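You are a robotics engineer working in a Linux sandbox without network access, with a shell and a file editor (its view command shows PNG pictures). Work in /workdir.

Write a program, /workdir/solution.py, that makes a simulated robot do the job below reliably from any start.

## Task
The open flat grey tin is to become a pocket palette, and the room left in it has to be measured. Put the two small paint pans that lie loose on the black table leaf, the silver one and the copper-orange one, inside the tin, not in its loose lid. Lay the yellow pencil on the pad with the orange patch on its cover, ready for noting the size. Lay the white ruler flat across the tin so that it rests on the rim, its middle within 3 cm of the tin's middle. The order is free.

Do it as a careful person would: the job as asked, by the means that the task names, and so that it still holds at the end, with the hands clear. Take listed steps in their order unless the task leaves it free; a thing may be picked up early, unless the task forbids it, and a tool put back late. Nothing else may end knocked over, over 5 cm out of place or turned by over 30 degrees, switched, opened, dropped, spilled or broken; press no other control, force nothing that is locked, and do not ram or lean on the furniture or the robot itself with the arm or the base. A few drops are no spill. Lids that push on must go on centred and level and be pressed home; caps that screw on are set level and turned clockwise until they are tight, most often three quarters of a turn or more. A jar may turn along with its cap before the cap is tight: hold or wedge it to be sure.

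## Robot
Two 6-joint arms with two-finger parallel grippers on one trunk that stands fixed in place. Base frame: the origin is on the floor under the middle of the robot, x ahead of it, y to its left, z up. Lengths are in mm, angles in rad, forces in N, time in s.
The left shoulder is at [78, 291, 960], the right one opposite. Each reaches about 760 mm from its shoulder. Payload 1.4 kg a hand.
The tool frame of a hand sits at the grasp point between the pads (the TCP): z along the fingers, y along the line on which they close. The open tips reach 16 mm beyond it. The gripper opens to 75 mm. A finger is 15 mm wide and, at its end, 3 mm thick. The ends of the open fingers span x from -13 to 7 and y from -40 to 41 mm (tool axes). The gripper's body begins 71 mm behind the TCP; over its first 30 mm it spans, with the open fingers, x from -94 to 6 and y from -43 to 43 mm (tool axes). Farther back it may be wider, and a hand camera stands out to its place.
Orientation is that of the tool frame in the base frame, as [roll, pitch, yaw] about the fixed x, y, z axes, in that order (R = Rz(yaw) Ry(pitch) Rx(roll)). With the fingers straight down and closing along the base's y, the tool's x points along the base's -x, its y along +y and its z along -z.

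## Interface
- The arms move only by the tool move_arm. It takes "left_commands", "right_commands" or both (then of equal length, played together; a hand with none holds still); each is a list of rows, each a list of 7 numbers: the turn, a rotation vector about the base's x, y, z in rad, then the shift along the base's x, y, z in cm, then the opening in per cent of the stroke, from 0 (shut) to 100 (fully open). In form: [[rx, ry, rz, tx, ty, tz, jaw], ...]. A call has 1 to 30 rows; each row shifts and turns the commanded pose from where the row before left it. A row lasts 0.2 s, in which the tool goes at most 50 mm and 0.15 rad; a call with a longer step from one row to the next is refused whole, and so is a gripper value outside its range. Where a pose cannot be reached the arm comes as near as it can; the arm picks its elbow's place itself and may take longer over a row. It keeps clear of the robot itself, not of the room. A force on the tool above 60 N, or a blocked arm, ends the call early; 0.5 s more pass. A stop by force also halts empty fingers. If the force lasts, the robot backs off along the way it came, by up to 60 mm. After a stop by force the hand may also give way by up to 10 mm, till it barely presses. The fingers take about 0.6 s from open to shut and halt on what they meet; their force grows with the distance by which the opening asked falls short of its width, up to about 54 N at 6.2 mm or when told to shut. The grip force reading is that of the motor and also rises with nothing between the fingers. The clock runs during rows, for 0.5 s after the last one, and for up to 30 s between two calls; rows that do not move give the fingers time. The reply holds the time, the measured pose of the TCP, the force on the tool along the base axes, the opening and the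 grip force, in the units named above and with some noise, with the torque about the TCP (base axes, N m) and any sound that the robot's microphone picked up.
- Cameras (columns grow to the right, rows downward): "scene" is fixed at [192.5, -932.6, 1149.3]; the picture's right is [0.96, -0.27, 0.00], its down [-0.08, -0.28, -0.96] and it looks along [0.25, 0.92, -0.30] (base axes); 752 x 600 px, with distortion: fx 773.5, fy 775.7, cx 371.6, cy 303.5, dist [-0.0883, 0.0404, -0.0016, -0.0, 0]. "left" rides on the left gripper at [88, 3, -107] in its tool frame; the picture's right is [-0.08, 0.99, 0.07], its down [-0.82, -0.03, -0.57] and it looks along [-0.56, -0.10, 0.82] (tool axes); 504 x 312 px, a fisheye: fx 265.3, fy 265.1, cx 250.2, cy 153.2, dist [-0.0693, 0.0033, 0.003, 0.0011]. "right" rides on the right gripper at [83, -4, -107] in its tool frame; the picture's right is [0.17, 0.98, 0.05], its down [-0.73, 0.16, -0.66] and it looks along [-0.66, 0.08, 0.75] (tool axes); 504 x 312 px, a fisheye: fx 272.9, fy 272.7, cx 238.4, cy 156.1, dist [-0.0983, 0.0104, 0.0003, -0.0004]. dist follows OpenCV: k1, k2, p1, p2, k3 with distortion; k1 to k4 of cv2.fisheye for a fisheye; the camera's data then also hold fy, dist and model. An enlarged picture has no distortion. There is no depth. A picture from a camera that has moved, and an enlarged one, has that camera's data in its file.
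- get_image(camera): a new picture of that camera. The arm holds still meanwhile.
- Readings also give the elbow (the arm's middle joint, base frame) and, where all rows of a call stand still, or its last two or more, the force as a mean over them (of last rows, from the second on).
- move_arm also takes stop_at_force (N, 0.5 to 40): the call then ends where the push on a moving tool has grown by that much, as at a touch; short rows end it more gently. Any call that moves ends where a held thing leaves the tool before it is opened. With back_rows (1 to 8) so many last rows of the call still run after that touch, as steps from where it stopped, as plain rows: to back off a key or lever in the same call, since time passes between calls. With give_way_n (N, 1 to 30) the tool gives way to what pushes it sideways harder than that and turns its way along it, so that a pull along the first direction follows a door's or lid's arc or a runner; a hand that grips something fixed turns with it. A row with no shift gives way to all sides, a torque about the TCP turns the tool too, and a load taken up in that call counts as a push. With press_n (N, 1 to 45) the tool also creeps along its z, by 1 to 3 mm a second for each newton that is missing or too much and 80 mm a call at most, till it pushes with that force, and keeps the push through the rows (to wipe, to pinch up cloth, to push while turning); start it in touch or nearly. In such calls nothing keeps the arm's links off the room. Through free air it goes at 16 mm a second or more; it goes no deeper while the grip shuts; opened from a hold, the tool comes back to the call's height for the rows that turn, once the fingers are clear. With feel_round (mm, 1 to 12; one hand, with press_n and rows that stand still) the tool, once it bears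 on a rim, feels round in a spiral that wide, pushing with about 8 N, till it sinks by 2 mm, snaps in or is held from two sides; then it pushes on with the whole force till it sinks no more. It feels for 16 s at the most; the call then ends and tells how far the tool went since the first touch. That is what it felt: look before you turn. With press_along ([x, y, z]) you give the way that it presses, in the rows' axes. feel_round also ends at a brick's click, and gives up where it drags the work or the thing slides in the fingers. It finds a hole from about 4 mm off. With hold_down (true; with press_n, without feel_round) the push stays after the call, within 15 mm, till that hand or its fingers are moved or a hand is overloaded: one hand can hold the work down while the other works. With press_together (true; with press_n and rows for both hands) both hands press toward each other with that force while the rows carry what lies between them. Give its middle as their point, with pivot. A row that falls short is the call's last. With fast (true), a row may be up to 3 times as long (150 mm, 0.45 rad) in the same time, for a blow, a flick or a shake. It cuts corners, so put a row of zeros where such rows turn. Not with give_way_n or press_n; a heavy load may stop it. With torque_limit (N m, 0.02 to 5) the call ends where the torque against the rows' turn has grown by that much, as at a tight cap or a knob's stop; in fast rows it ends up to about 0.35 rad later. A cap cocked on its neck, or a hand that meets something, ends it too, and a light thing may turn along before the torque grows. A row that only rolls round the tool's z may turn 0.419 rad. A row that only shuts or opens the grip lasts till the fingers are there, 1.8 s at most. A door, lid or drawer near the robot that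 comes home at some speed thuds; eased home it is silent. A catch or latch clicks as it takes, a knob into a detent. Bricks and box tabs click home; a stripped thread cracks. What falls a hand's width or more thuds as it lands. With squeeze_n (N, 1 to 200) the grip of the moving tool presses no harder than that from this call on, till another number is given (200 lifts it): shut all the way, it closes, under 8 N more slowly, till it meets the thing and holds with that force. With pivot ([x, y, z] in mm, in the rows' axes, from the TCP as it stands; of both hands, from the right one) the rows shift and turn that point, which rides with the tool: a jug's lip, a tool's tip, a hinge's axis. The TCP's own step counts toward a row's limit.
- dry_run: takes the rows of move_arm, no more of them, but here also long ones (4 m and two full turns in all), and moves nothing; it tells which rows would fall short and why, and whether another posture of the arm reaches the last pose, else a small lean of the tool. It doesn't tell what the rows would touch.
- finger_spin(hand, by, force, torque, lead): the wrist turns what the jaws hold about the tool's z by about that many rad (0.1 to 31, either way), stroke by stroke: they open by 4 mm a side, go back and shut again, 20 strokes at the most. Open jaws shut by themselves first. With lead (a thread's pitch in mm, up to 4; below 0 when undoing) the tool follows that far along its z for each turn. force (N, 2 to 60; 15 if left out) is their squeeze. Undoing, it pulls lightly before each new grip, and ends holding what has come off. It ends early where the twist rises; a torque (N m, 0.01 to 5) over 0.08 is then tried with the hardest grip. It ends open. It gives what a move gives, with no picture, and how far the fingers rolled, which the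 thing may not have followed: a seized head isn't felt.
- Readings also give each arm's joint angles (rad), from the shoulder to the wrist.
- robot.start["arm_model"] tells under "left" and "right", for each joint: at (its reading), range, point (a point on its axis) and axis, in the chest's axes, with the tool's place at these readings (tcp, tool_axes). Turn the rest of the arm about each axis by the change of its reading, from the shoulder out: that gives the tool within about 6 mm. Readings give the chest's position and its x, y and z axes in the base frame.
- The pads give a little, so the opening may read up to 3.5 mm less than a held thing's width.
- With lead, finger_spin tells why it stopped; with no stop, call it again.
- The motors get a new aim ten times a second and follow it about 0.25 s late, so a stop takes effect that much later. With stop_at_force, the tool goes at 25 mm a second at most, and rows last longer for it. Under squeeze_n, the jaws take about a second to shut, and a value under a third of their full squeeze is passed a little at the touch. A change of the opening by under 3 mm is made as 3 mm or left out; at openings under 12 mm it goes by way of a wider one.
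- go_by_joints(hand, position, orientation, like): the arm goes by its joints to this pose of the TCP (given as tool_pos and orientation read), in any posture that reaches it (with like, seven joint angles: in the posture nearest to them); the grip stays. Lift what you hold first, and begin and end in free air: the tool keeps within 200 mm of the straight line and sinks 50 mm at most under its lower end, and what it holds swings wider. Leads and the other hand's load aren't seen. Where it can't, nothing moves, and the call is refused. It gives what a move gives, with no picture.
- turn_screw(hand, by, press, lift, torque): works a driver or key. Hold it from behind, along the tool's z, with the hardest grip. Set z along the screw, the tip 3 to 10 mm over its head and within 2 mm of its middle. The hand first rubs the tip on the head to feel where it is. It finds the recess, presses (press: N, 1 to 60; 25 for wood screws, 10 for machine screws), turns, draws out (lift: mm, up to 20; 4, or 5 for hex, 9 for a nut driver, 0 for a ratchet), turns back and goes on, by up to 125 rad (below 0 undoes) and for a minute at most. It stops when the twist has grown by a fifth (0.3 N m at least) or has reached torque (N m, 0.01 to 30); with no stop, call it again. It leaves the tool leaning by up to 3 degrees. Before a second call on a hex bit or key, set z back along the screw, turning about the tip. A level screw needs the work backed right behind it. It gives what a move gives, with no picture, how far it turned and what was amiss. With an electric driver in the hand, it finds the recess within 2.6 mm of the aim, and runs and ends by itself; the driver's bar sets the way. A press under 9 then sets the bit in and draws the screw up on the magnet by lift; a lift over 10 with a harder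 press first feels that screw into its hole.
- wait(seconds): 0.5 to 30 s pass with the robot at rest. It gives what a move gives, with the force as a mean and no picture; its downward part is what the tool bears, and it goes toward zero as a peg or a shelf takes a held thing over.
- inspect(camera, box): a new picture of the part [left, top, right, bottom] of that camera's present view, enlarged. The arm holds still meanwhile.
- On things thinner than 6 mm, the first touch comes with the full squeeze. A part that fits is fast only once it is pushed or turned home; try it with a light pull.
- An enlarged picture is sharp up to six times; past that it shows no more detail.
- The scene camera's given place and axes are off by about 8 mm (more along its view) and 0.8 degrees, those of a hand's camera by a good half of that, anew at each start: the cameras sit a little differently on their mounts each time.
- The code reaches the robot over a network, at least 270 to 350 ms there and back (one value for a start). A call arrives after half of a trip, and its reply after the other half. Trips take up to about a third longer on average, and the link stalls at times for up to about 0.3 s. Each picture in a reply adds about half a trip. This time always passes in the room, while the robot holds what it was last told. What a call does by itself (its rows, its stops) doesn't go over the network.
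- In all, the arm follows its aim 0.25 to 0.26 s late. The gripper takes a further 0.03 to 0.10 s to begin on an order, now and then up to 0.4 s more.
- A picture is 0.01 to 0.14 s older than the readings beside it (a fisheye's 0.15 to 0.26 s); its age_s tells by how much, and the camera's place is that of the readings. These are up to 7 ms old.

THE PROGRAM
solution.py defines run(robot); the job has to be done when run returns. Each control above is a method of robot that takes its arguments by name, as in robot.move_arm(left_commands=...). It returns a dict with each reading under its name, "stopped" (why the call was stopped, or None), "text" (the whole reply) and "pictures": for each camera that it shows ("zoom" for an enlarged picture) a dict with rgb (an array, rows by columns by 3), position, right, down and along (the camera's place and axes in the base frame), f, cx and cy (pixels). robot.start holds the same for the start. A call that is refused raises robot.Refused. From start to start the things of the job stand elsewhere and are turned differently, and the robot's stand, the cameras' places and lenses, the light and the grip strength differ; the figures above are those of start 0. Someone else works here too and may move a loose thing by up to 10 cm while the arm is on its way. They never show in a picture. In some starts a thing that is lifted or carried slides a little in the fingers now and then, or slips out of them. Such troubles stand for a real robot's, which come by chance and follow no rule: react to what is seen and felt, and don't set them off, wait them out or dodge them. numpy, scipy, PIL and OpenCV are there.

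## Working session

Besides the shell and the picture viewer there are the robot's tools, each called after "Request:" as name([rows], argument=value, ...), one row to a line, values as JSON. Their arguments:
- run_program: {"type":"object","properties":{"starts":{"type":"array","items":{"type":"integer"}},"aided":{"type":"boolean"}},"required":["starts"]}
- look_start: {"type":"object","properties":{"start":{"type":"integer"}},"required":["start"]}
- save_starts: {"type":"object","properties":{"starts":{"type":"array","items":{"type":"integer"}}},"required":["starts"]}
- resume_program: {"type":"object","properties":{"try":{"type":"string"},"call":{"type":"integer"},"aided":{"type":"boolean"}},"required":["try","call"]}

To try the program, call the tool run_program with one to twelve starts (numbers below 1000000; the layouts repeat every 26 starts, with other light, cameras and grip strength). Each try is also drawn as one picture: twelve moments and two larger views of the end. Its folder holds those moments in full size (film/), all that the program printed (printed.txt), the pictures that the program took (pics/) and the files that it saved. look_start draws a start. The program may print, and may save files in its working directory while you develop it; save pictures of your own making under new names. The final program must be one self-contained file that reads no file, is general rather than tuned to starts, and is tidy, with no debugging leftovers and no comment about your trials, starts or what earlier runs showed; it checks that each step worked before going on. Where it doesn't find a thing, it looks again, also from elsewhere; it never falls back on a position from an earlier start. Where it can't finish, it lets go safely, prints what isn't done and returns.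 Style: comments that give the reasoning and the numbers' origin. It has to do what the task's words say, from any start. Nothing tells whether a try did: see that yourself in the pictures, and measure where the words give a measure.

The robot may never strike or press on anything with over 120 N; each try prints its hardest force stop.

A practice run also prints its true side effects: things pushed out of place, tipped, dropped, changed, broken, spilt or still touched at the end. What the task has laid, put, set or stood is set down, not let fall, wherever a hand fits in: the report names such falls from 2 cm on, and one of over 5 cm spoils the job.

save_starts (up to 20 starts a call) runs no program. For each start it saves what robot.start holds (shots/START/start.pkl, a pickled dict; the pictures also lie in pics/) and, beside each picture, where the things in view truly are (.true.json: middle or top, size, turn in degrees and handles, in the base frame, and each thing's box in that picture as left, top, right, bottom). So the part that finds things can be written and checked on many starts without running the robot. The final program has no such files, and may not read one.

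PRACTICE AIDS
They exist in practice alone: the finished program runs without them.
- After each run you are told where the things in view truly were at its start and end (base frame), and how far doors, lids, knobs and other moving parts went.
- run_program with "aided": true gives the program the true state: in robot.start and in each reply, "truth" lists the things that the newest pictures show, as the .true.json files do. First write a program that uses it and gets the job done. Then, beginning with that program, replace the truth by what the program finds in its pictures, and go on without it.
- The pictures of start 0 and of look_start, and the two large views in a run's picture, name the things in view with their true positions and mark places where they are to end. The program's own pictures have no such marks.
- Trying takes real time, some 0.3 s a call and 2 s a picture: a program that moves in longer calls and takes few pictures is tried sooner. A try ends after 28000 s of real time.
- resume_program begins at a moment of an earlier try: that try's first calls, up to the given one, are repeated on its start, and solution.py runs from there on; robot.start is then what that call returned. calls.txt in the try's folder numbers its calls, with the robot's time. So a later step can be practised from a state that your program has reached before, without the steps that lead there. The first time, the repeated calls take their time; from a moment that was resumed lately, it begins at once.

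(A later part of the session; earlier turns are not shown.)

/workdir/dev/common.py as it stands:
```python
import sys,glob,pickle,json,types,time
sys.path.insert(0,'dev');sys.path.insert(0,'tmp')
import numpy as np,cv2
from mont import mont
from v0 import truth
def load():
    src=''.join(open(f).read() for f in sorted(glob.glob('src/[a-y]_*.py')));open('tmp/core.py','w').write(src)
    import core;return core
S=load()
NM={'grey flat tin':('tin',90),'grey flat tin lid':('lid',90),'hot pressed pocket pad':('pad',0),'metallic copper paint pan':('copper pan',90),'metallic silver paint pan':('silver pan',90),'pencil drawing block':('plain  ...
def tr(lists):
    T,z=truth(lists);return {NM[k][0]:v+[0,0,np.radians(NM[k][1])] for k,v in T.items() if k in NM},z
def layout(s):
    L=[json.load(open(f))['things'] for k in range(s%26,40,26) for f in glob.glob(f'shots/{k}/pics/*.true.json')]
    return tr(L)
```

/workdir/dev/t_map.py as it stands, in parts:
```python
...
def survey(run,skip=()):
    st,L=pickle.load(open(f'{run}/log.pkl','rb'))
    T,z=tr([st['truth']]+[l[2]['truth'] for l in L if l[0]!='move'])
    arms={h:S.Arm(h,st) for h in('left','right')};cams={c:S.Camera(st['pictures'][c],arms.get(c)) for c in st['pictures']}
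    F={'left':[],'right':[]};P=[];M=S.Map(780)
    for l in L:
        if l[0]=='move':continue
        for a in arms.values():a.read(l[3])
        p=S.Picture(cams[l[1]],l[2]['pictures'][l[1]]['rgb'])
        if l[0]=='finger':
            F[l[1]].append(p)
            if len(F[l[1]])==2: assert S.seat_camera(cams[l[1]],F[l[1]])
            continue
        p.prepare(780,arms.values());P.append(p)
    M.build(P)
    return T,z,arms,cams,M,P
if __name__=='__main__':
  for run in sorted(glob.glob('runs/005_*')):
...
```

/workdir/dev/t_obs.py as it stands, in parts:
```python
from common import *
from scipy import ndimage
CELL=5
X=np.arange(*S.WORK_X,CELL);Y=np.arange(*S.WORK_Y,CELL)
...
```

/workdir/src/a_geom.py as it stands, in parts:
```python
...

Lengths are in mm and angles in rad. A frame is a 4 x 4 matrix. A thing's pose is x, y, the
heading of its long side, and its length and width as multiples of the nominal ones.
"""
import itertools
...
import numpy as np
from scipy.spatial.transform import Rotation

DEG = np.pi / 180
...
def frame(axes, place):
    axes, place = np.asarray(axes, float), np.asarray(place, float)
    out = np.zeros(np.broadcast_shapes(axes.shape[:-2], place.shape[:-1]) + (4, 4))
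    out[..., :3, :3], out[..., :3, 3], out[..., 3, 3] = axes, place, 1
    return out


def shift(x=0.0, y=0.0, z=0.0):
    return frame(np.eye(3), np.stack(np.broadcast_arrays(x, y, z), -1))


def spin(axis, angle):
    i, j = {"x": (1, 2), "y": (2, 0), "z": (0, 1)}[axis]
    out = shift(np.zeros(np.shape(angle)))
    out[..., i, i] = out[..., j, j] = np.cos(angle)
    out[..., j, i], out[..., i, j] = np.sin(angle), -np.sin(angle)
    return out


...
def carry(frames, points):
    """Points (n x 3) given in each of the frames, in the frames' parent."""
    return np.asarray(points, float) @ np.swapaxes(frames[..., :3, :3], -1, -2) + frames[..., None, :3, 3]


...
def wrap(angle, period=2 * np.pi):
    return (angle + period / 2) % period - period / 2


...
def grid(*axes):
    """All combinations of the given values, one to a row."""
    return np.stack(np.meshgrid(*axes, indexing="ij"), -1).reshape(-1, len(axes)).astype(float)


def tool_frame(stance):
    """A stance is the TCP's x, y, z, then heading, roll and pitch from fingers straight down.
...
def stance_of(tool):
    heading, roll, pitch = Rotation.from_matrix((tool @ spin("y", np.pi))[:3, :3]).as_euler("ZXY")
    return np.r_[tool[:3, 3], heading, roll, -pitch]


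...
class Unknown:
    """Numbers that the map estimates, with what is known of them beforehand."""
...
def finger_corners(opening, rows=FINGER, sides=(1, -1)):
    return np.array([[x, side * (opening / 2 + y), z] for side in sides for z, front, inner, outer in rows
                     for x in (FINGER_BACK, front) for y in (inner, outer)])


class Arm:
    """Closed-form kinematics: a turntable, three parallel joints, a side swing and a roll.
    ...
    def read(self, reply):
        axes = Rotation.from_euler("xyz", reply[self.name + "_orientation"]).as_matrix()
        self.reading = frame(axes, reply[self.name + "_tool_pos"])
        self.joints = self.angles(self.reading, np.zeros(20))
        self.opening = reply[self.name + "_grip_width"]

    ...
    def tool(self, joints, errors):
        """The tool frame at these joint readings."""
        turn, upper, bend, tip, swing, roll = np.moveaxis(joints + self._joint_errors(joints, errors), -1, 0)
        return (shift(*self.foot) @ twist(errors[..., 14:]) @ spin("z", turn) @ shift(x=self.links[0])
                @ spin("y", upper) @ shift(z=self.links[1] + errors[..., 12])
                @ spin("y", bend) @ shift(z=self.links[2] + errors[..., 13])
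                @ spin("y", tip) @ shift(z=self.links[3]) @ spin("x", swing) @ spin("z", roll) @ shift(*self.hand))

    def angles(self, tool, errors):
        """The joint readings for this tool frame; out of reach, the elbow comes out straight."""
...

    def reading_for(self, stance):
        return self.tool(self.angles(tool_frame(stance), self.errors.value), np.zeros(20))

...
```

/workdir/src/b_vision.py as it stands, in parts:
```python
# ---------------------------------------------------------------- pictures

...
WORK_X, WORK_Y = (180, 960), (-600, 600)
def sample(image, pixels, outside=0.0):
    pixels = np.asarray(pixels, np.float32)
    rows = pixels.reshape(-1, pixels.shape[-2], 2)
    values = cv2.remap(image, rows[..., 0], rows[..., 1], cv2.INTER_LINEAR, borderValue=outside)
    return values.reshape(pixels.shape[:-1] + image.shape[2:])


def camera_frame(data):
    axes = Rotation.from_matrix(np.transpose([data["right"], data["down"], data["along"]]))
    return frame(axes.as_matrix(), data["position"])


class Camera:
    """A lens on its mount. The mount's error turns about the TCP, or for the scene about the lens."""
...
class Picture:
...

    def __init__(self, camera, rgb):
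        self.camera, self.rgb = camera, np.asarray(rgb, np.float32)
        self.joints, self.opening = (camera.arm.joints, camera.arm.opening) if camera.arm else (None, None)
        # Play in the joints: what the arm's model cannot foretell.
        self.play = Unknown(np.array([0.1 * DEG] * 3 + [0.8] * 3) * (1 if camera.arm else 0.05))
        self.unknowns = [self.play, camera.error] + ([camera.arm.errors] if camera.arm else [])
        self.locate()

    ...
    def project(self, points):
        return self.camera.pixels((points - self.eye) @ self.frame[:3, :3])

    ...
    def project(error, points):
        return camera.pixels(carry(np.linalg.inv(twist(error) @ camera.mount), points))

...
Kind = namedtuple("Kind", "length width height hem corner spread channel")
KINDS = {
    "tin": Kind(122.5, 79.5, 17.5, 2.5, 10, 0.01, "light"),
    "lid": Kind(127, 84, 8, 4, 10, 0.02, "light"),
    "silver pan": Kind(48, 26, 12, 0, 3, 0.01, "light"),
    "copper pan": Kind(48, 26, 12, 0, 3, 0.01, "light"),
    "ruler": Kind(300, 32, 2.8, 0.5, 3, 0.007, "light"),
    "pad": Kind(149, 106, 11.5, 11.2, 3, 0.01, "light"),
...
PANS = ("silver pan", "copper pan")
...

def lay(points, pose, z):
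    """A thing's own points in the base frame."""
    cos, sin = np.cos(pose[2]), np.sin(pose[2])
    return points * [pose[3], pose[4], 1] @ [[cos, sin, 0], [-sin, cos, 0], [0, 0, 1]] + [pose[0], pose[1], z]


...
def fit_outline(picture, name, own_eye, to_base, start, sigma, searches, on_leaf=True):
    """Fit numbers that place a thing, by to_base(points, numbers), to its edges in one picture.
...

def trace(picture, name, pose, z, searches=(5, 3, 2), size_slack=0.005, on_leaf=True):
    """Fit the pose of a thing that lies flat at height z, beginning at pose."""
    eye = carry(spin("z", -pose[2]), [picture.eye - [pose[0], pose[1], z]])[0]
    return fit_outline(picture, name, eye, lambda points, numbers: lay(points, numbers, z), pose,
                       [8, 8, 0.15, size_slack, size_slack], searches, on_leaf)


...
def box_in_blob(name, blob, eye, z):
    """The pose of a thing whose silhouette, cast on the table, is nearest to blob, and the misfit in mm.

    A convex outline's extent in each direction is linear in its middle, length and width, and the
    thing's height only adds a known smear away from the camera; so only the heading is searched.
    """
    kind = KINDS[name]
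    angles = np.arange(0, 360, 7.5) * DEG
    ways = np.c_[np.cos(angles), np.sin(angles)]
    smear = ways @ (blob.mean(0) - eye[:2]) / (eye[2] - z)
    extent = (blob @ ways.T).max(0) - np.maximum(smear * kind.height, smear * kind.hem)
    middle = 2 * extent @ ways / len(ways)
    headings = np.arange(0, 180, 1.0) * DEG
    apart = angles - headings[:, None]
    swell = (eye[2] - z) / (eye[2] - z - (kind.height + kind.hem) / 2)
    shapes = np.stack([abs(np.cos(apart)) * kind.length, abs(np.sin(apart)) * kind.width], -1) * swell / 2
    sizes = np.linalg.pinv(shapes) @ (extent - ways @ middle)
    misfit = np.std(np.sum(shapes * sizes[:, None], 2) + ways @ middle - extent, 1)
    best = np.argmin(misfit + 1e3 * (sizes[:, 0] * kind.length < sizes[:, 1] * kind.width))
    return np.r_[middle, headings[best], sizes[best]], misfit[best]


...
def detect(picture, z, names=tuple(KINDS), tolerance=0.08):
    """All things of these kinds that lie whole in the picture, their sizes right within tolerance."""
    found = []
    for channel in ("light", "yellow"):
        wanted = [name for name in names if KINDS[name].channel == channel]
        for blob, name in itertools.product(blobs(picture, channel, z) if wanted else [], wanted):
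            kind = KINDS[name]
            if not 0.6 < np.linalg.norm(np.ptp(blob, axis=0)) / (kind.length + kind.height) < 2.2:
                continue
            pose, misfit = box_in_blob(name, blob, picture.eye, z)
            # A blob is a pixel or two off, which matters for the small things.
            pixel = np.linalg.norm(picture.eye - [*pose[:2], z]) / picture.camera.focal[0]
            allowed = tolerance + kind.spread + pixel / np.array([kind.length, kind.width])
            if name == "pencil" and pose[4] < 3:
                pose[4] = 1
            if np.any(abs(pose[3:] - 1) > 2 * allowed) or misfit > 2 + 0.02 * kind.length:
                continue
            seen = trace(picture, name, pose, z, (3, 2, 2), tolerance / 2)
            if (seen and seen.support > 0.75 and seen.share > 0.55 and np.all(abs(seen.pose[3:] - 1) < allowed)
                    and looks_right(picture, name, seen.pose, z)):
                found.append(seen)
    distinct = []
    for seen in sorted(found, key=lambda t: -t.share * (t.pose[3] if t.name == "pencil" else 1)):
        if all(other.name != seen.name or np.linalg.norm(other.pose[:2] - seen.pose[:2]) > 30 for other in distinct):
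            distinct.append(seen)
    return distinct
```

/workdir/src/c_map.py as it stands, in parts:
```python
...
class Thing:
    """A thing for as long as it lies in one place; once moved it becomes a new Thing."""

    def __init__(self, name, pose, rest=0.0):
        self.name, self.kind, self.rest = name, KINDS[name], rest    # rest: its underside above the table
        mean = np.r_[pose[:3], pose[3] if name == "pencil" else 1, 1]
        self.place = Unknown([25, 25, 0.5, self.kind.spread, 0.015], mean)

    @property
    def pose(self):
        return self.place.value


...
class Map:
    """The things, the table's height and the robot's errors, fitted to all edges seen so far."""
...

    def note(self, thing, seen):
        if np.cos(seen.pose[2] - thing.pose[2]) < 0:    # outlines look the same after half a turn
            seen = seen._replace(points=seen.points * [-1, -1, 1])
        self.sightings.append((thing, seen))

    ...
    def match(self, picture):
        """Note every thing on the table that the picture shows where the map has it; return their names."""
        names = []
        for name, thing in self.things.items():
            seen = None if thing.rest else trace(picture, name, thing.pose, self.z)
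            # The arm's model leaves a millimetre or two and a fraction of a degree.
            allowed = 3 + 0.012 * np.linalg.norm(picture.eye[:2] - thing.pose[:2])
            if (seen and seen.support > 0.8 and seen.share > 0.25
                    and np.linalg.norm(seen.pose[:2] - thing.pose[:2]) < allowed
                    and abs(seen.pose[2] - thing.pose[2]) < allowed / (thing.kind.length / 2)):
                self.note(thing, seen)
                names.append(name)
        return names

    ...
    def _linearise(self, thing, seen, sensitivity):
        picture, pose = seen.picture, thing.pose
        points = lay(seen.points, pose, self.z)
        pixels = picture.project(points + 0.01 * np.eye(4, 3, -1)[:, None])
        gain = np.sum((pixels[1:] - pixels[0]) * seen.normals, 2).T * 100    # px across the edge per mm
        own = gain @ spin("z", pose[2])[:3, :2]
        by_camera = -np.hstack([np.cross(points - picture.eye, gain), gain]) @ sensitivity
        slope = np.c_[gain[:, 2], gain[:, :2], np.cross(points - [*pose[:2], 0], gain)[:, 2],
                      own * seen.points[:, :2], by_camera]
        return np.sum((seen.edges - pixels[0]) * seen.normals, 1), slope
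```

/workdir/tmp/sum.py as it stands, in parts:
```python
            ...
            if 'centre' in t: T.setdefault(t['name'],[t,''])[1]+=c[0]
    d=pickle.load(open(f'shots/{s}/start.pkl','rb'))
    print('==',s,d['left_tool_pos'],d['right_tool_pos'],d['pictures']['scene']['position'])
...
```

```bash
cd /workdir && python - <<'E'
import re
def sub(f,a,b):
    s=open(f).read(); assert s.count(a)==1,(f,a,s.count(a)); open(f,'w').write(s.replace(a,b))
f='src/a_geom.py'
sub(f,'''A thing's pose is x, y, the
heading of its long side, and its length and width as multiples of the nominal ones.''','''A thing's pose is x, y, the
heading of its long side, its length and width as multiples of the nominal ones, the height of its
underside above the table, and its tilts about its short and its long axis.''')
sub(f,'''    heading, roll, pitch = Rotation.from_matrix((tool @ spin("y", np.pi))[:3, :3]).as_euler("ZXY")
    return np.r_[tool[:3, 3], heading, roll, -pitch]''','''    angles = Rotation.from_matrix((tool @ spin("y", np.pi))[:3, :3]).as_euler("ZXY")
    return np.r_[tool[:3, 3], angles * [1, 1, -1]]


def raised(stance, by):
    return stance + np.multiply.outer(by, [0, 0, 1, 0, 0, 0])''')
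f='src/b_vision.py'
sub(f,'''    def __init__(self, camera, rgb):
        self.camera, self.rgb = camera, np.asarray(rgb, np.float32)
        self.joints, self.opening = (camera.arm.joints, camera.arm.opening) if camera.arm else (None, None)
''','''    def __init__(self, camera, data):
        self.camera, self.rgb = camera, np.asarray(data["rgb"], np.float32)
        if camera.arm:
            self.joints = camera.arm.angles(camera_frame(data) @ np.linalg.inv(camera.mount), np.zeros(20))
            self.opening = camera.arm.opening
''')
sub(f,'''def lay(points, pose, z):
    """A thing's own points in the base frame."""
    cos, sin = np.cos(pose[2]), np.sin(pose[2])
    return points * [pose[3], pose[4], 1] @ [[cos, sin, 0], [-sin, cos, 0], [0, 0, 1]] + [pose[0], pose[1], z]
''','''def pose_frame(pose, z):
    """A thing's own axes: from the middle of its underside, x along it and z up."""
    return frame(Rotation.from_euler("ZYX", pose[[2, 6, 7]]).as_matrix(), [pose[0], pose[1], z + pose[5]])


def lay(points, pose, z):
    """A thing's own points in the base frame."""
    return carry(pose_frame(pose, z), points * [pose[3], pose[4], 1])
''')
sub(f,'''def trace(picture, name, pose, z, searches=(5, 3, 2), size_slack=0.005, on_leaf=True):
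    """Fit the pose of a thing that lies flat at height z, beginning at pose."""
    eye = carry(spin("z", -pose[2]), [picture.eye - [pose[0], pose[1], z]])[0]
    return fit_outline(picture, name, eye, lambda points, numbers: lay(points, numbers, z), pose,
                       [8, 8, 0.15, size_slack, size_slack], searches, on_leaf)
''','''def trace(picture, name, pose, z, searches=(5, 3, 2), size_slack=0.005):
    """Fit the place, heading and size of a thing over a table at height z, beginning at pose."""
    eye = carry(np.linalg.inv(pose_frame(pose, z)), [picture.eye])[0]
    return fit_outline(picture, name, eye, lambda points, numbers: lay(points, numbers, z), pose,
                       [8, 8, 0.15, size_slack, size_slack, 1e-2, 1e-4, 1e-4], searches, pose[5] < 1)
''')
sub(f,"return np.r_[middle, headings[best], sizes[best]], misfit[best]","return np.r_[middle, headings[best], sizes[best], 0, 0, 0], misfit[best]")
sub(f,"abs(pose[3:] - 1) > 2","abs(pose[3:5] - 1) > 2")
sub(f,"abs(seen.pose[3:] - 1) < allowed","abs(seen.pose[3:5] - 1) < allowed")
sub(f,'"ruler": Kind(300, 32, 2.8, 0.5,','"ruler": Kind(300, 32, 2.7, 0.7,')
f='src/c_map.py'
sub(f,'''    def __init__(self, name, pose, rest=0.0):
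        self.name, self.kind, self.rest = name, KINDS[name], rest    # rest: its underside above the table
        mean = np.r_[pose[:3], pose[3] if name == "pencil" else 1, 1]
        self.place = Unknown([25, 25, 0.5, self.kind.spread, 0.015], mean)
''','''    def __init__(self, name, pose, flat=True):
        self.name, self.kind = name, KINDS[name]
        mean = np.r_[pose[:3], pose[3] if name == "pencil" else 1, 1, pose[5:]]
        seat = [1e-2, 1e-4, 1e-4] if flat else [8, 0.2, 1e-4 if name == "pencil" else 0.2]
        self.place = Unknown([25, 25, 0.5, self.kind.spread, 0.015, *seat], mean)
''')
sub(f,"seen = None if thing.rest else trace(picture, name, thing.pose, self.z)","""# Search 5 mm to each side at first, however near the camera is.
            pixel = np.linalg.norm(picture.eye - [*thing.pose[:2], self.z]) / picture.camera.focal[0]
            first = round(np.clip(5 / pixel, 4, 12))
            seen = trace(picture, name, thing.pose, self.z, (first, (first + 2) // 2, 2))""")
sub(f,"allowed = 3 + 0.012 *","allowed = 5 + 0.012 *")
sub(f,'''        own = gain @ spin("z", pose[2])[:3, :2]
''','''        by_pose = [np.sum((lay(seen.points, pose + step, self.z) - points) * gain, 1) * 1e5 for step in 1e-5 * np.eye(8)]
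''')
sub(f,'''        slope = np.c_[gain[:, 2], gain[:, :2], np.cross(points - [*pose[:2], 0], gain)[:, 2],
                      own * seen.points[:, :2], by_camera]
''','''        slope = np.c_[gain[:, 2], np.transpose(by_pose), by_camera]
''')
sub('dev/t_map.py',"l[2]['pictures'][l[1]]['rgb']","l[2]['pictures'][l[1]]")
E
cat > src/d_plan.py <<'E'
# ---------------------------------------------------------------- planning

TARGET = {"silver pan": "tin", "copper pan": "tin", "pencil": "pad", "ruler": "tin"}
SEAT = {"silver pan": 3, "copper pan": 3, "pencil": 11.5, "ruler": 17.5}    # tin's floor, pad's cover, tin's rim
PINCH = np.array([1.5, 0, 12.5])    # the middle of the pads' lowest part, which meets things this low
CELL = 5

# turn: which way round the hand stands; offset: along the hand's heading, from the thing's middle;
# skew: what the shutting fingers turn the thing by; play: room beside the thing at each open finger.
Grip = namedtuple("Grip", "turn offset skew roll pitch play")


def half_sizes(thing):
    """Half the length and width. Point and ferrule add up to 22 mm to each end of a pencil's yellow part."""
    return np.array([thing.kind.length * thing.pose[3] / 2 + 22 * (thing.name == "pencil"), thing.kind.width / 2])


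def footprint(thing):
    a, b = half_sizes(thing)
    return grid(np.linspace(-a, a, int(a / 12) + 2), [-b, 0, b] if thing.name in PANS else [-b, b], [0])


def span(thing, turn):
    """The thing's size between the fingers."""
    return np.where(abs(np.sin(turn)) > 0.5, thing.kind.length, thing.kind.width)


def hand_points(arm, opening):
    """Points on the fingers, on the gripper's body with its rail, and on the camera's 25 mm housing."""
    body = np.vstack([grid([6, -44, -94], [-60, 0, 60], [-68, -100]), arm.lens + grid([-14, 14], [-14, 14], [-18, 10])])
    shut, spread = finger_corners(0), finger_corners(1) - finger_corners(0)
    return np.vstack([shut, body]) + np.multiply.outer(opening, np.vstack([spread, 0 * body]))


def outside(points, thing):
    """How far points lie outside a thing's outline, seen from above; below 0 they are within it."""
    excess = abs((points[..., :2] - thing.pose[:2]) @ spin("z", thing.pose[2])[:2, :2]) - half_sizes(thing)
    return np.linalg.norm(np.maximum(excess, 0), axis=-1) + np.minimum(excess.max(-1), 0)


def shortfall(value, wanted, scale):
    return (np.maximum(wanted - value, 0) / scale) ** 2


class Planner:
    """Picks grips, places and paths by the least cost. A cost of 1 is a slight drawback, 10 a real risk."""

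    def __init__(self, world, pictures):
        """Besides the mapped things, whatever hides the leaf in all pictures is taken to stand 100 mm tall.

        That is tested 18 mm up: above stains and flat clutter, and where water makes a glass visible.
        """
        self.world = world
        xs, ys = np.arange(*WORK_X, CELL), np.arange(*WORK_Y, CELL)
        cells = grid(xs, ys, [world.z + 18]).reshape(len(xs), len(ys), 3)
        free = np.zeros(cells.shape[:2], bool)
        for picture in pictures:
            busy = cv2.GaussianBlur(picture.colour.max(2), (0, 0), 0.7) > 1.8 * picture.black + 4
            leaf = picture.clear * ~ndimage.binary_closing(busy, np.ones((9, 9)), border_value=1)
            free |= ndimage.binary_opening(sample(leaf, picture.project(cells)) > 0.99, np.ones((3, 3)))
        # The leaf begins where most of a row is free; its edge may run askew by 60 mm. Before it is only floor.
        self.near_edge = xs[np.argmax(free[:, abs(ys) < 450].mean(1) > 0.7)] + 60
        for thing in world.things.values():
            free |= outside(cells, thing) < 12
        tall = ndimage.binary_opening(~free & (cells[..., 0] > self.near_edge), np.ones((5, 5)))
        self.room = np.float32(ndimage.distance_transform_edt(~tall) - ndimage.distance_transform_edt(tall)) * CELL

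    def crowding(self, points, ignoring):
        """The cost of each set of points (n x m x 3) for coming near anything."""
        height = points[..., 2] - self.world.z
        room = sample(self.room, (points[..., 1::-1] - [WORK_Y[0], WORK_X[0]]) / CELL, 100.0)
        cost = 8 * np.log1p(shortfall(np.maximum(room, height - 100).min(1), 25, 22))
        for name, thing in self.world.things.items():
            if name not in ignoring:
                gap = outside(points, thing)
                if name == "tin":    # to points that gather inside it, the tin is solid from its wall outward
                    gap = np.where(outside(points[:, :4].mean(1, keepdims=True), thing) < 0, -gap - 3, gap)
                above = height - thing.pose[5] - thing.kind.height
                cost += shortfall(np.maximum(gap, 1.5 * above).min(1), 11, 3)
        return cost

    def grip_stances(self, thing, grips):
        """Ruler and pencil are taken with the fingertips on what they lie on, pans with them 2.5 mm up."""
        turn, offset, skew, roll, pitch, play = np.transpose(grips)
        heading = wrap(thing.pose[2] + turn + skew)
        axes = tool_frame(np.c_[np.zeros((len(turn), 3)), heading, roll, pitch])
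        spot = carry(pose_frame(thing.pose, self.world.z), np.c_[np.cos(turn), np.sin(turn), 0 * turn] * offset[:, None])
        lowest = carry(axes, finger_corners(0))[..., 2].min(1) - (span(thing, turn) / 2 + play) * abs(np.sin(roll))
        place = spot[:, :2] - carry(axes, [PINCH])[:, 0, :2]
        return np.c_[place, spot[:, 2] - lowest + 2.5 * (thing.name in PANS), heading, roll, pitch]

    def grips(self, arm, thing, dragging):
        """All grips that the arm reaches, with their stances and costs.

        Leaning gains reach, but past 42 degrees of pitch the camera would meet the table. The ruler
        allows no roll: both fingers must get below its top. Held far off its middle it droops.
        """
        pitches = np.array([0, 8, 15, 21, 26, 30, 34, 38, 42]) * DEG
        if thing.name in PANS:
            options = [np.arange(4) * np.pi / 2, [0, -5, -10], [0, -0.25, 0.25], [0, -0.1, 0.1], pitches, [9, 5]]
            scales = [6, 0.15, 0.08]
        elif thing.name == "pencil":
            options = [[0, np.pi], [20, 0, -15, -30, -45], np.arange(-3, 4) * 0.22, np.arange(-2, 3) * 0.1, pitches, [9]]
            scales = [18, 0.25, 0.07]
        else:
            options = [[0, np.pi], np.arange(45, -140 if dragging else -65, -15), [0], [0], pitches, [9, 5]]
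            scales = [60 if dragging else 20, 1, 1]
        grips = grid(*options)
        grips = grips[abs(grips[:, 1]) < span(thing, grips[:, 0] + np.pi / 2) / 2 - 7]
        stances = self.grip_stances(thing, grips)
        strain = self.strain(arm, stances)
        grips, stances, strain = (values[np.isfinite(strain)] for values in (grips, stances, strain))
        if not len(grips):
            return []
        turn, pitch, play = grips[:, [0, 4, 5]].T
        costs = (strain + np.sum((grips[:, 1:4] / scales) ** 2, 1) + (pitch / (24 * DEG)) ** 2 + 0.7 * abs(np.sin(turn))
                 + (9 - play) / 2 + self.crowding(carry(tool_frame(stances), hand_points(arm, span(thing, turn) + 2 * play)),
                                                  self.beneath(thing.name, thing.pose)))
        return [(cost, arm, Grip(*grip), stance) for cost, grip, stance in zip(costs, grips, stances)]

    @staticmethod
    def strain(arm, stances):
        """The cost of coming near a joint's end, at the stance or 25 mm above it; infinite beyond."""
        slack = np.minimum(arm.slack(stances), arm.slack(raised(stances, 25)))
        return np.where(slack < 0, np.inf, shortfall(slack, 0.25, 0.15))

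    def beneath(self, name, pose):
        """The thing's own name and those of the things that lie under its middle or in the tin below it."""
        things = self.world.things
        names = [other for other, thing in things.items()
                 if thing.pose[5] + thing.kind.height < pose[5] + 3 and outside(pose, thing) < 0]
        return [name, *names, *(PANS if "tin" in names else ())]

    def goals(self, thing):
        """Rows of x, y, heading and height where the thing would do its job, and their costs."""
        target = self.world.things[TARGET[thing.name]]
        if thing.name in PANS:
            own = grid(np.arange(-39, 40, 6), np.arange(-18, 19, 6), np.arange(0, 360, 15) * DEG)
            corners = carry(shift(own[:, 0], own[:, 1]) @ spin("z", own[:, 2]), footprint(thing))[..., :2]
            fits = (abs(corners) < half_sizes(target) - 6).all((1, 2))
            own, corners = own[fits], corners[fits]
            # The first pan keeps to one half of the tin, so that the other is free for the second.
            first = not any(self.world.done(name) for name in PANS if name != thing.name)
            costs = first * shortfall((corners[..., 0] * np.sign(own[:, :1])).min(1), 8, 5)
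        elif thing.name == "pencil":
            own = grid(np.arange(-30, 31, 10), np.arange(-20, 21, 10), np.arange(0, 360, 15) * DEG)
            costs = np.sum((own[:, :2] / [16, 12]) ** 2, 1) + 2 * np.sin(own[:, 2]) ** 4
        else:
            own = grid(np.arange(-12, 13, 6), np.arange(-12, 13, 6), np.arange(0, 360, 10) * DEG)
            costs = np.sum((own[:, :2] / 7) ** 2, 1) + 2 * np.cos(own[:, 2]) ** 2
        place = carry(pose_frame(target.pose, 0), own * [1, 1, 0] + [0, 0, SEAT[thing.name]])
        return np.c_[place[:, :2], own[:, 2] + target.pose[2], place[:, 2]], costs

    def stopovers(self, thing):
        """Spots on the bare leaf, near the robot and the target, from which to take a thing up anew."""
        goals = grid(self.near_edge + np.arange(0, 250, 25), np.arange(-400, 401, 25), np.arange(0, 360, 30) * DEG, [0])
        costs = (np.linalg.norm(goals[:, :2] - self.world.things[TARGET[thing.name]].pose[:2], axis=1) / 100
                 + shortfall(-goals[:, 0], -450, 70) + shortfall(-abs(goals[:, 1]), -50, 150))
        return goals, costs

    def best_place(self, arm, thing, held, opening, leans, goals, costs):
        """The cheapest (cost, stance, goal) to set down a thing whose frame in the tool's axes is held.

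        leans are the rolls and pitches to choose from; a thing that meets its seat tilted drops level.
        """
        leaning = tool_frame(np.c_[np.zeros((len(leans), 4)), leans])
        hanging = leaning @ held
        underside = carry(hanging, footprint(thing))[..., 2]
        lowest = np.minimum(underside.min(1), carry(leaning, finger_corners(opening))[..., 2].min(1))
        lean, goal = grid(np.arange(len(leans)), np.arange(len(goals))).astype(int).T
        heading = wrap(goals[goal, 2] - np.arctan2(hanging[lean, 1, 0], hanging[lean, 0, 0]))
        place = goals[goal, :2] - (spin("z", heading) @ hanging[lean])[:, :2, 3]
        stances = np.c_[place, self.world.z + goals[goal, 3] - lowest[lean], heading, leans[lean]]
        total = (costs[goal] + self.strain(arm, stances) + ((underside.max(1) - lowest)[lean] / 4) ** 2
                 + (heading / 2) ** 2)
        kept = np.argsort(total)[:min(np.isfinite(total).sum(), 1500)]
        if not len(kept):
            return np.inf, None, None
        tools, ignoring = tool_frame(stances[kept]), self.beneath(thing.name, np.r_[goals[goal[kept[0]], :3], 1, 1, goals[0, 3]])
        total = (total[kept] + self.crowding(carry(tools @ held, footprint(thing)), ignoring)
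                 + self.crowding(carry(tools, hand_points(arm, opening + 6)), ignoring))
        best = kept[total.argmin()]
        return total.min(), stances[best], goals[goal[best]]

    def best_grip(self, arms, thing, stopover):
        """The (cost, arm, grip) that is cheapest with the best place that it allows; cheap grips are tried first."""
        goals, costs = self.stopovers(thing) if stopover else self.goals(thing)
        options = sorted((o for arm in arms for o in self.grips(arm, thing, stopover)), key=lambda o: o[0])
        best = (np.inf, None, None)
        for cost, arm, grip, stance in options:
            if cost + costs.min() >= best[0]:
                break
            # Shutting turns the thing about the pinch until it lies along the fingers.
            squared = self.grip_stances(thing, [grip._replace(skew=0)])[0]
            held = np.linalg.inv(tool_frame(squared)) @ pose_frame(thing.pose, self.world.z)
            cost += self.best_place(arm, thing, held, span(thing, grip.turn), stance[None, 4:], goals, costs)[0]
            best = min(best, (cost, arm, grip), key=lambda option: option[0])
        return best

    def best_path(self, arm, thing, held, begin, end):
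        """A low curve from begin to end, bowed and turning early or late as far as that keeps the load clear."""
        options = grid(np.arange(-300, 151, 75), np.arange(-150, 151, 75), [0, 60, 240], [0, -1, 1])
        change = arm.unwound(end) - arm.unwound(begin)
        bows = np.c_[options[:, :3], options[:, 3] * change[3] / 2, np.zeros((len(options), 2))]
        t = np.linspace(0, 1, 21)[:, None]
        paths = arm.unwound(begin) + t * change + 2 * t * (1 - t) * bows[:, None]
        points = np.vstack([hand_points(arm, arm.opening), carry(held, footprint(thing))])
        crowding = self.crowding(carry(tool_frame(paths.reshape(-1, 6)), points), [thing.name]).reshape(len(paths), -1)
        costs = (3 * crowding.mean(1) + crowding.max(1) + shortfall(arm.slack(paths), 0, 0.05).mean(1)
                 + np.sum((options / [200, 200, 60, 3]) ** 2, 1))
        return paths[costs.argmin()]


E
python - <<'E'
def sub(f,a,b):
    s=open(f).read(); assert s.count(a)==1,(f,a,s.count(a)); open(f,'w').write(s.replace(a,b))
f='/workdir/src/a_geom.py'
sub(f,"from scipy.spatial","from scipy import ndimage\nfrom scipy.spatial")
sub(f,'''    def reading_for(self, stance):''','''    def unwound(self, stance):
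        """The stance with its heading counted from the arm's own direction, as the roll joint turns."""
        outward = np.arctan2(*(stance[:2] - self.foot[:2])[::-1])
        return np.r_[stance[:3], outward + wrap(stance[3] - outward), stance[4:]]

    def reading_for(self, stance):''')
f='/workdir/src/c_map.py'
sub(f,'''    def note(self, thing, seen):''','''    def done(self, name):
        """Whether the map has the thing where the job wants it."""
        thing, target = self.things[name], self.things[TARGET[name]]
        return thing.pose[5] > 1 and outside(thing.pose, target) < 0

    def note(self, thing, seen):''')
E
cat > dev/t_plan.py <<'E'
from common import *
from scipy import ndimage
def fake(s,rng=None):
    T,z=layout(s);st=pickle.load(open(f'shots/{s}/start.pkl','rb'))
    arms=[S.Arm(h,st) for h in('left','right')]
    for a in arms:a.lens=S.Camera(st['pictures'][a.name],a).mount[:3,3]
    M=S.Map(z)
    for n in S.KINDS:
        if n in T:M.things[n]=S.Thing(n,np.r_[T[n],1,1,0,0,0])
    P=S.Planner(M,[]);P.near_edge=min(T[n][0] for n in S.PANS)-10
    xs,ys=np.arange(*S.WORK_X,5),np.arange(*S.WORK_Y,5);c=S.grid(xs,ys).reshape(len(xs),len(ys),2)
    tall=c[...,0]>950
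    for n,r in(('glass',40),('sponge',42)):
        if n in T:tall|=np.linalg.norm(c-T[n][:2],axis=2)<r
    P.room=np.float32(ndimage.distance_transform_edt(~tall)-ndimage.distance_transform_edt(tall))*5
    return T,z,arms,M,P
def plan(s,T,z,arms,M,P):
    out=[]
    for n in S.TARGET:
        th=M.things[n];t0=time.time()
        for stop in(False,True):
            c,a,g=P.best_grip(arms,th,stop)
            if a:break
        if not a: out.append(n+' NONE');continue
        sq=P.grip_stances(th,[g._replace(skew=0)])[0];held=np.linalg.inv(S.tool_frame(sq))@S.pose_frame(th.pose,z)
        pc,stance,goal=P.best_place(a,th,held,S.span(th,g.turn),sq[None,4:],*(P.stopovers(th) if stop else P.goals(th)))
        M.things[n]=S.Thing(n,np.r_[goal[:3],1,1,goal[3],0,0])
        out.append('%s%s %s %.1f+%.1f w%d o%d s%d r%d p%d h%d>%d %.0fs'%(n[:3],'*'*stop,a.name[0],c-pc,pc,S.span(th,g.turn),g.offset,*np.degrees(g[2:5]).round(),np.degrees(sq[3]+g.skew),np.degrees(stance[3]),time.time()-t0))
    print(s,' | '.join(out),flush=True)
if __name__=='__main__':
    for s in map(int,sys.argv[1:]):plan(s,*fake(s))
E
export OMP_NUM_THREADS=1; (timeout 550 python dev/t_plan.py $(seq 0 12) > tmp/p1.txt 2>&1 & sleep 2; timeout 550 python dev/t_plan.py $(seq 13 25) > tmp/p2.txt 2>&1; wait); cat tmp/p1.txt tmp/p2.txt
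```

```text
0 sil l 0.0+0.1 w26 o0 s0 r0 p0 h-83>29 0s | cop l 0.2+0.2 w26 o0 s0 r0 p8 h-4>29 0s | pen r 0.1+0.0 w7 o0 s0 r0 p8 h55>-10 0s | rul l 0.0+0.1 w32 o0 s0 r0 p0 h0>29 0s
1 sil l 0.4+0.4 w26 o0 s0 r0 p15 h-104>-72 0s | cop l 0.8+0.8 w26 o0 s0 r0 p21 h-52>-57 0s | pen r 0.8+0.8 w7 o0 s0 r0 p21 h-31>59 0s | rul l 0.4+0.4 w32 o0 s0 r0 p15 h9>-62 0s
2 sil l 1.2+2.6 w26 o0 s0 r0 p26 h-36>0 0s | cop l 2.5+4.4 w26 o0 s0 r0 p38 h52>1 3s | pen r 3.1+0.0 w7 o0 s0 r0 p42 h31>16 0s | rul l 12.1+1.0 w32 o-60 s0 r0 p42 h-2>-68 0s
3 sil l 7.6+0.1 w26 o-5 s14 r0 p42 h-82>-3 1s | cop l 5.3+1.8 w26 o-5 s0 r-6 p42 h-86>-18 2s | pen r 6.5+0.0 w7 o0 s-25 r0 p42 h44>13 0s | rul l 3.6+0.1 w32 o-15 s0 r0 p42 h6>-13 0s
4 sil r 0.4+0.5 w26 o0 s0 r0 p15 h34>81 0s | cop r 0.8+1.0 w26 o0 s0 r0 p21 h-17>67 1s | pen r 0.0+0.3 w7 o0 s0 r0 p0 h-75>48 0s | rul l 0.0+0.5 w32 o0 s0 r0 p0 h0>72 0s
5 sil l 0.0+0.1 w26 o0 s0 r0 p0 h-103>34 0s | cop l 0.1+0.3 w26 o0 s0 r0 p8 h-113>34 0s | pen r 0.0+0.4 w7 o0 s0 r0 p0 h-69>-56 0s | rul l 0.0+0.2 w32 o0 s0 r0 p0 h-15>34 0s
6 sil l 3.1+2.2 w26 o0 s0 r0 p42 h-29>-63 1s | cop l 4.6+3.4 w26 o0 s0 r6 p42 h55>-32 3s | pen r 0.4+0.3 w7 o0 s0 r0 p15 h-18>-46 0s | rul l 3.1+1.1 w32 o0 s0 r0 p42 h-13>-37 0s
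7 sil l 0.1+0.7 w26 o0 s0 r0 p8 h-11>-96 0s | cop l 0.1+0.9 w26 o0 s0 r0 p8 h-95>-96 0s | pen r 0.0+0.0 w7 o0 s0 r0 p0 h4>0 0s | rul l 3.1+0.6 w32 o-15 s0 r0 p38 h6>-86 0s
8 sil l 0.0+0.8 w26 o0 s0 r0 p0 h18>68 0s | cop r 0.8+0.3 w26 o0 s0 r0 p21 h108>38 0s | pen r 0.0+0.0 w7 o0 s0 r0 p0 h2>-2 0s | rul l 1.5+0.8 w32 o-15 s0 r0 p21 h-11>-67 0s
9 sil l 0.4+0.0 w26 o0 s0 r0 p15 h-47>12 0s | cop l 0.8+0.2 w26 o0 s0 r0 p21 h-40>12 0s | pen r 0.4+0.0 w7 o0 s0 r0 p15 h31>3 0s | rul l 5.5+0.0 w32 o-30 s0 r0 p42 h-11>12 0s
10 sil l 2.0+0.2 w26 o0 s0 r0 p34 h-78>-55 0s | cop l 2.6+0.4 w26 o0 s0 r0 p38 h-67>-40 0s | pen r 3.8+0.0 w7 o0 s13 r0 p42 h-35>-1 0s | rul l 2.0+0.3 w32 o0 s0 r0 p34 h11>-36 0s
11 sil r 0.0+1.2 w26 o0 s0 r0 p0 h119>-73 0s | cop l 0.4+0.6 w26 o0 s0 r0 p15 h-74>-73 0s | pen r 0.4+0.1 w7 o0 s0 r0 p15 h-56>30 0s | rul l 1.6+1.5 w32 o0 s0 r0 p30 h9>-14 0s
12 sil l 0.0+0.4 w26 o0 s0 r0 p0 h-101>-73 0s | cop l 0.1+0.6 w26 o0 s0 r0 p8 h-90>-73 0s | pen r 0.8+0.0 w7 o0 s0 r0 p21 h65>-10 0s | rul l 0.0+0.4 w32 o0 s0 r0 p0 h8>-73 0s
13 sil l 0.0+0.4 w26 o0 s0 r0 p0 h-13>68 0s | cop l 0.8+1.0 w26 o0 s0 r0 p21 h34>54 1s | pen r 0.4+0.0 w7 o0 s0 r0 p15 h72>-5 0s | rul l 0.1+0.4 w32 o0 s0 r0 p8 h9>58 0s
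14 sil l 3.1+0.0 w26 o0 s0 r0 p42 h49>3 0s | cop l 3.1+1.3 w26 o0 s0 r0 p42 h0>-11 0s | pen r 0.8+0.2 w7 o0 s0 r0 p21 h-60>25 0s | rul l 3.3+0.1 w32 o0 s0 r0 p42 h6>-6 0s
15 sil r 0.4+0.1 w26 o0 s0 r0 p15 h126>-26 0s | cop l 0.4+0.3 w26 o0 s0 r0 p15 h-67>-26 0s | pen r 0.0+0.0 w7 o0 s0 r0 p0 h66>0 0s | rul l 0.8+0.1 w32 o0 s0 r0 p21 h6>-26 0s
16 sil l 0.1+0.2 w26 o0 s0 r0 p8 h29>-44 0s | cop l 0.1+0.3 w26 o0 s0 r0 p8 h-121>-45 0s | pen r 0.0+0.1 w7 o0 s0 r0 p0 h-111>-29 0s | rul l 0.1+0.2 w32 o0 s0 r0 p8 h15>-35 0s
17 sil l 0.1+0.7 w26 o0 s0 r0 p8 h-55>-95 0s | cop l 0.0+1.5 w26 o0 s0 r0 p0 h58>85 1s | pen r 0.1+0.0 w7 o0 s0 r0 p8 h-68>5 0s | rul l 0.0+1.3 w32 o0 s0 r0 p0 h-4>65 0s
18 sil l 0.0+0.1 w26 o0 s0 r0 p0 h-145>12 0s | cop l 0.4+0.2 w26 o0 s0 r0 p15 h-111>11 0s | pen r 0.0+0.0 w7 o0 s0 r0 p0 h-16>-14 0s | rul l 0.1+0.0 w32 o0 s0 r0 p8 h-2>11 0s
19 sil l 0.0+0.3 w26 o0 s0 r0 p0 h-80>63 0s | cop l 0.0+0.5 w26 o0 s0 r0 p0 h42>62 0s | pen r 0.0+0.1 w7 o0 s0 r0 p0 h0>-29 0s | rul l 0.0+0.3 w32 o0 s0 r0 p0 h20>53 0s
20 sil r 0.4+0.4 w26 o0 s0 r0 p15 h-49>72 0s | cop l 0.0+0.6 w26 o0 s0 r0 p0 h15>72 0s | pen r 0.0+0.0 w7 o0 s0 r0 p0 h-36>0 0s | rul l 0.0+0.4 w32 o0 s0 r0 p0 h-4>62 0s
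21 sil l 2.0+1.5 w26 o0 s0 r0 p34 h-36>-45 0s | cop l 8.4+0.3 w26 o0 s-14 r-6 p38 h48>-16 1s | pen r 2.5+0.4 w7 o0 s0 r0 p38 h31>11 0s | rul l 2.5+0.6 w32 o0 s0 r0 p38 h0>-40 0s
22 sil l 0.1+0.0 w26 o0 s0 r0 p8 h30>6 0s | cop l 0.4+0.2 w26 o0 s0 r0 p15 h0>6 0s | pen r 0.1+0.1 w7 o0 s0 r0 p8 h0>-38 0s | rul l 2.2+0.0 w32 o-15 s0 r0 p30 h-11>6 0s
23 sil l 0.0+0.4 w26 o0 s0 r0 p0 h-65>-72 0s | cop l 0.1+0.6 w26 o0 s0 r0 p8 h-55>-72 0s | pen r 0.1+0.3 w7 o0 s0 r0 p8 h68>-46 0s | rul l 0.0+0.4 w32 o0 s0 r0 p0 h2>-72 0s
24 sil l 0.4+0.1 w26 o0 s0 r0 p15 h-43>-34 0s | cop l 0.4+0.3 w26 o0 s0 r0 p15 h-49>-34 0s | pen r 0.0+0.1 w7 o0 s0 r0 p0 h42>-16 0s | rul l 1.2+0.1 w32 o0 s0 r0 p26 h2>-34 0s
25 sil l 0.0+0.4 w26 o0 s0 r0 p0 h55>72 0s | cop l 2.0+0.7 w26 o0 s0 r0 p0 h-9>72 1s | pen r 0.1+0.2 w7 o0 s0 r0 p8 h-85>53 0s | rul l 1.6+0.4 w32 o0 s0 r0 p30 h11>52 0s
```

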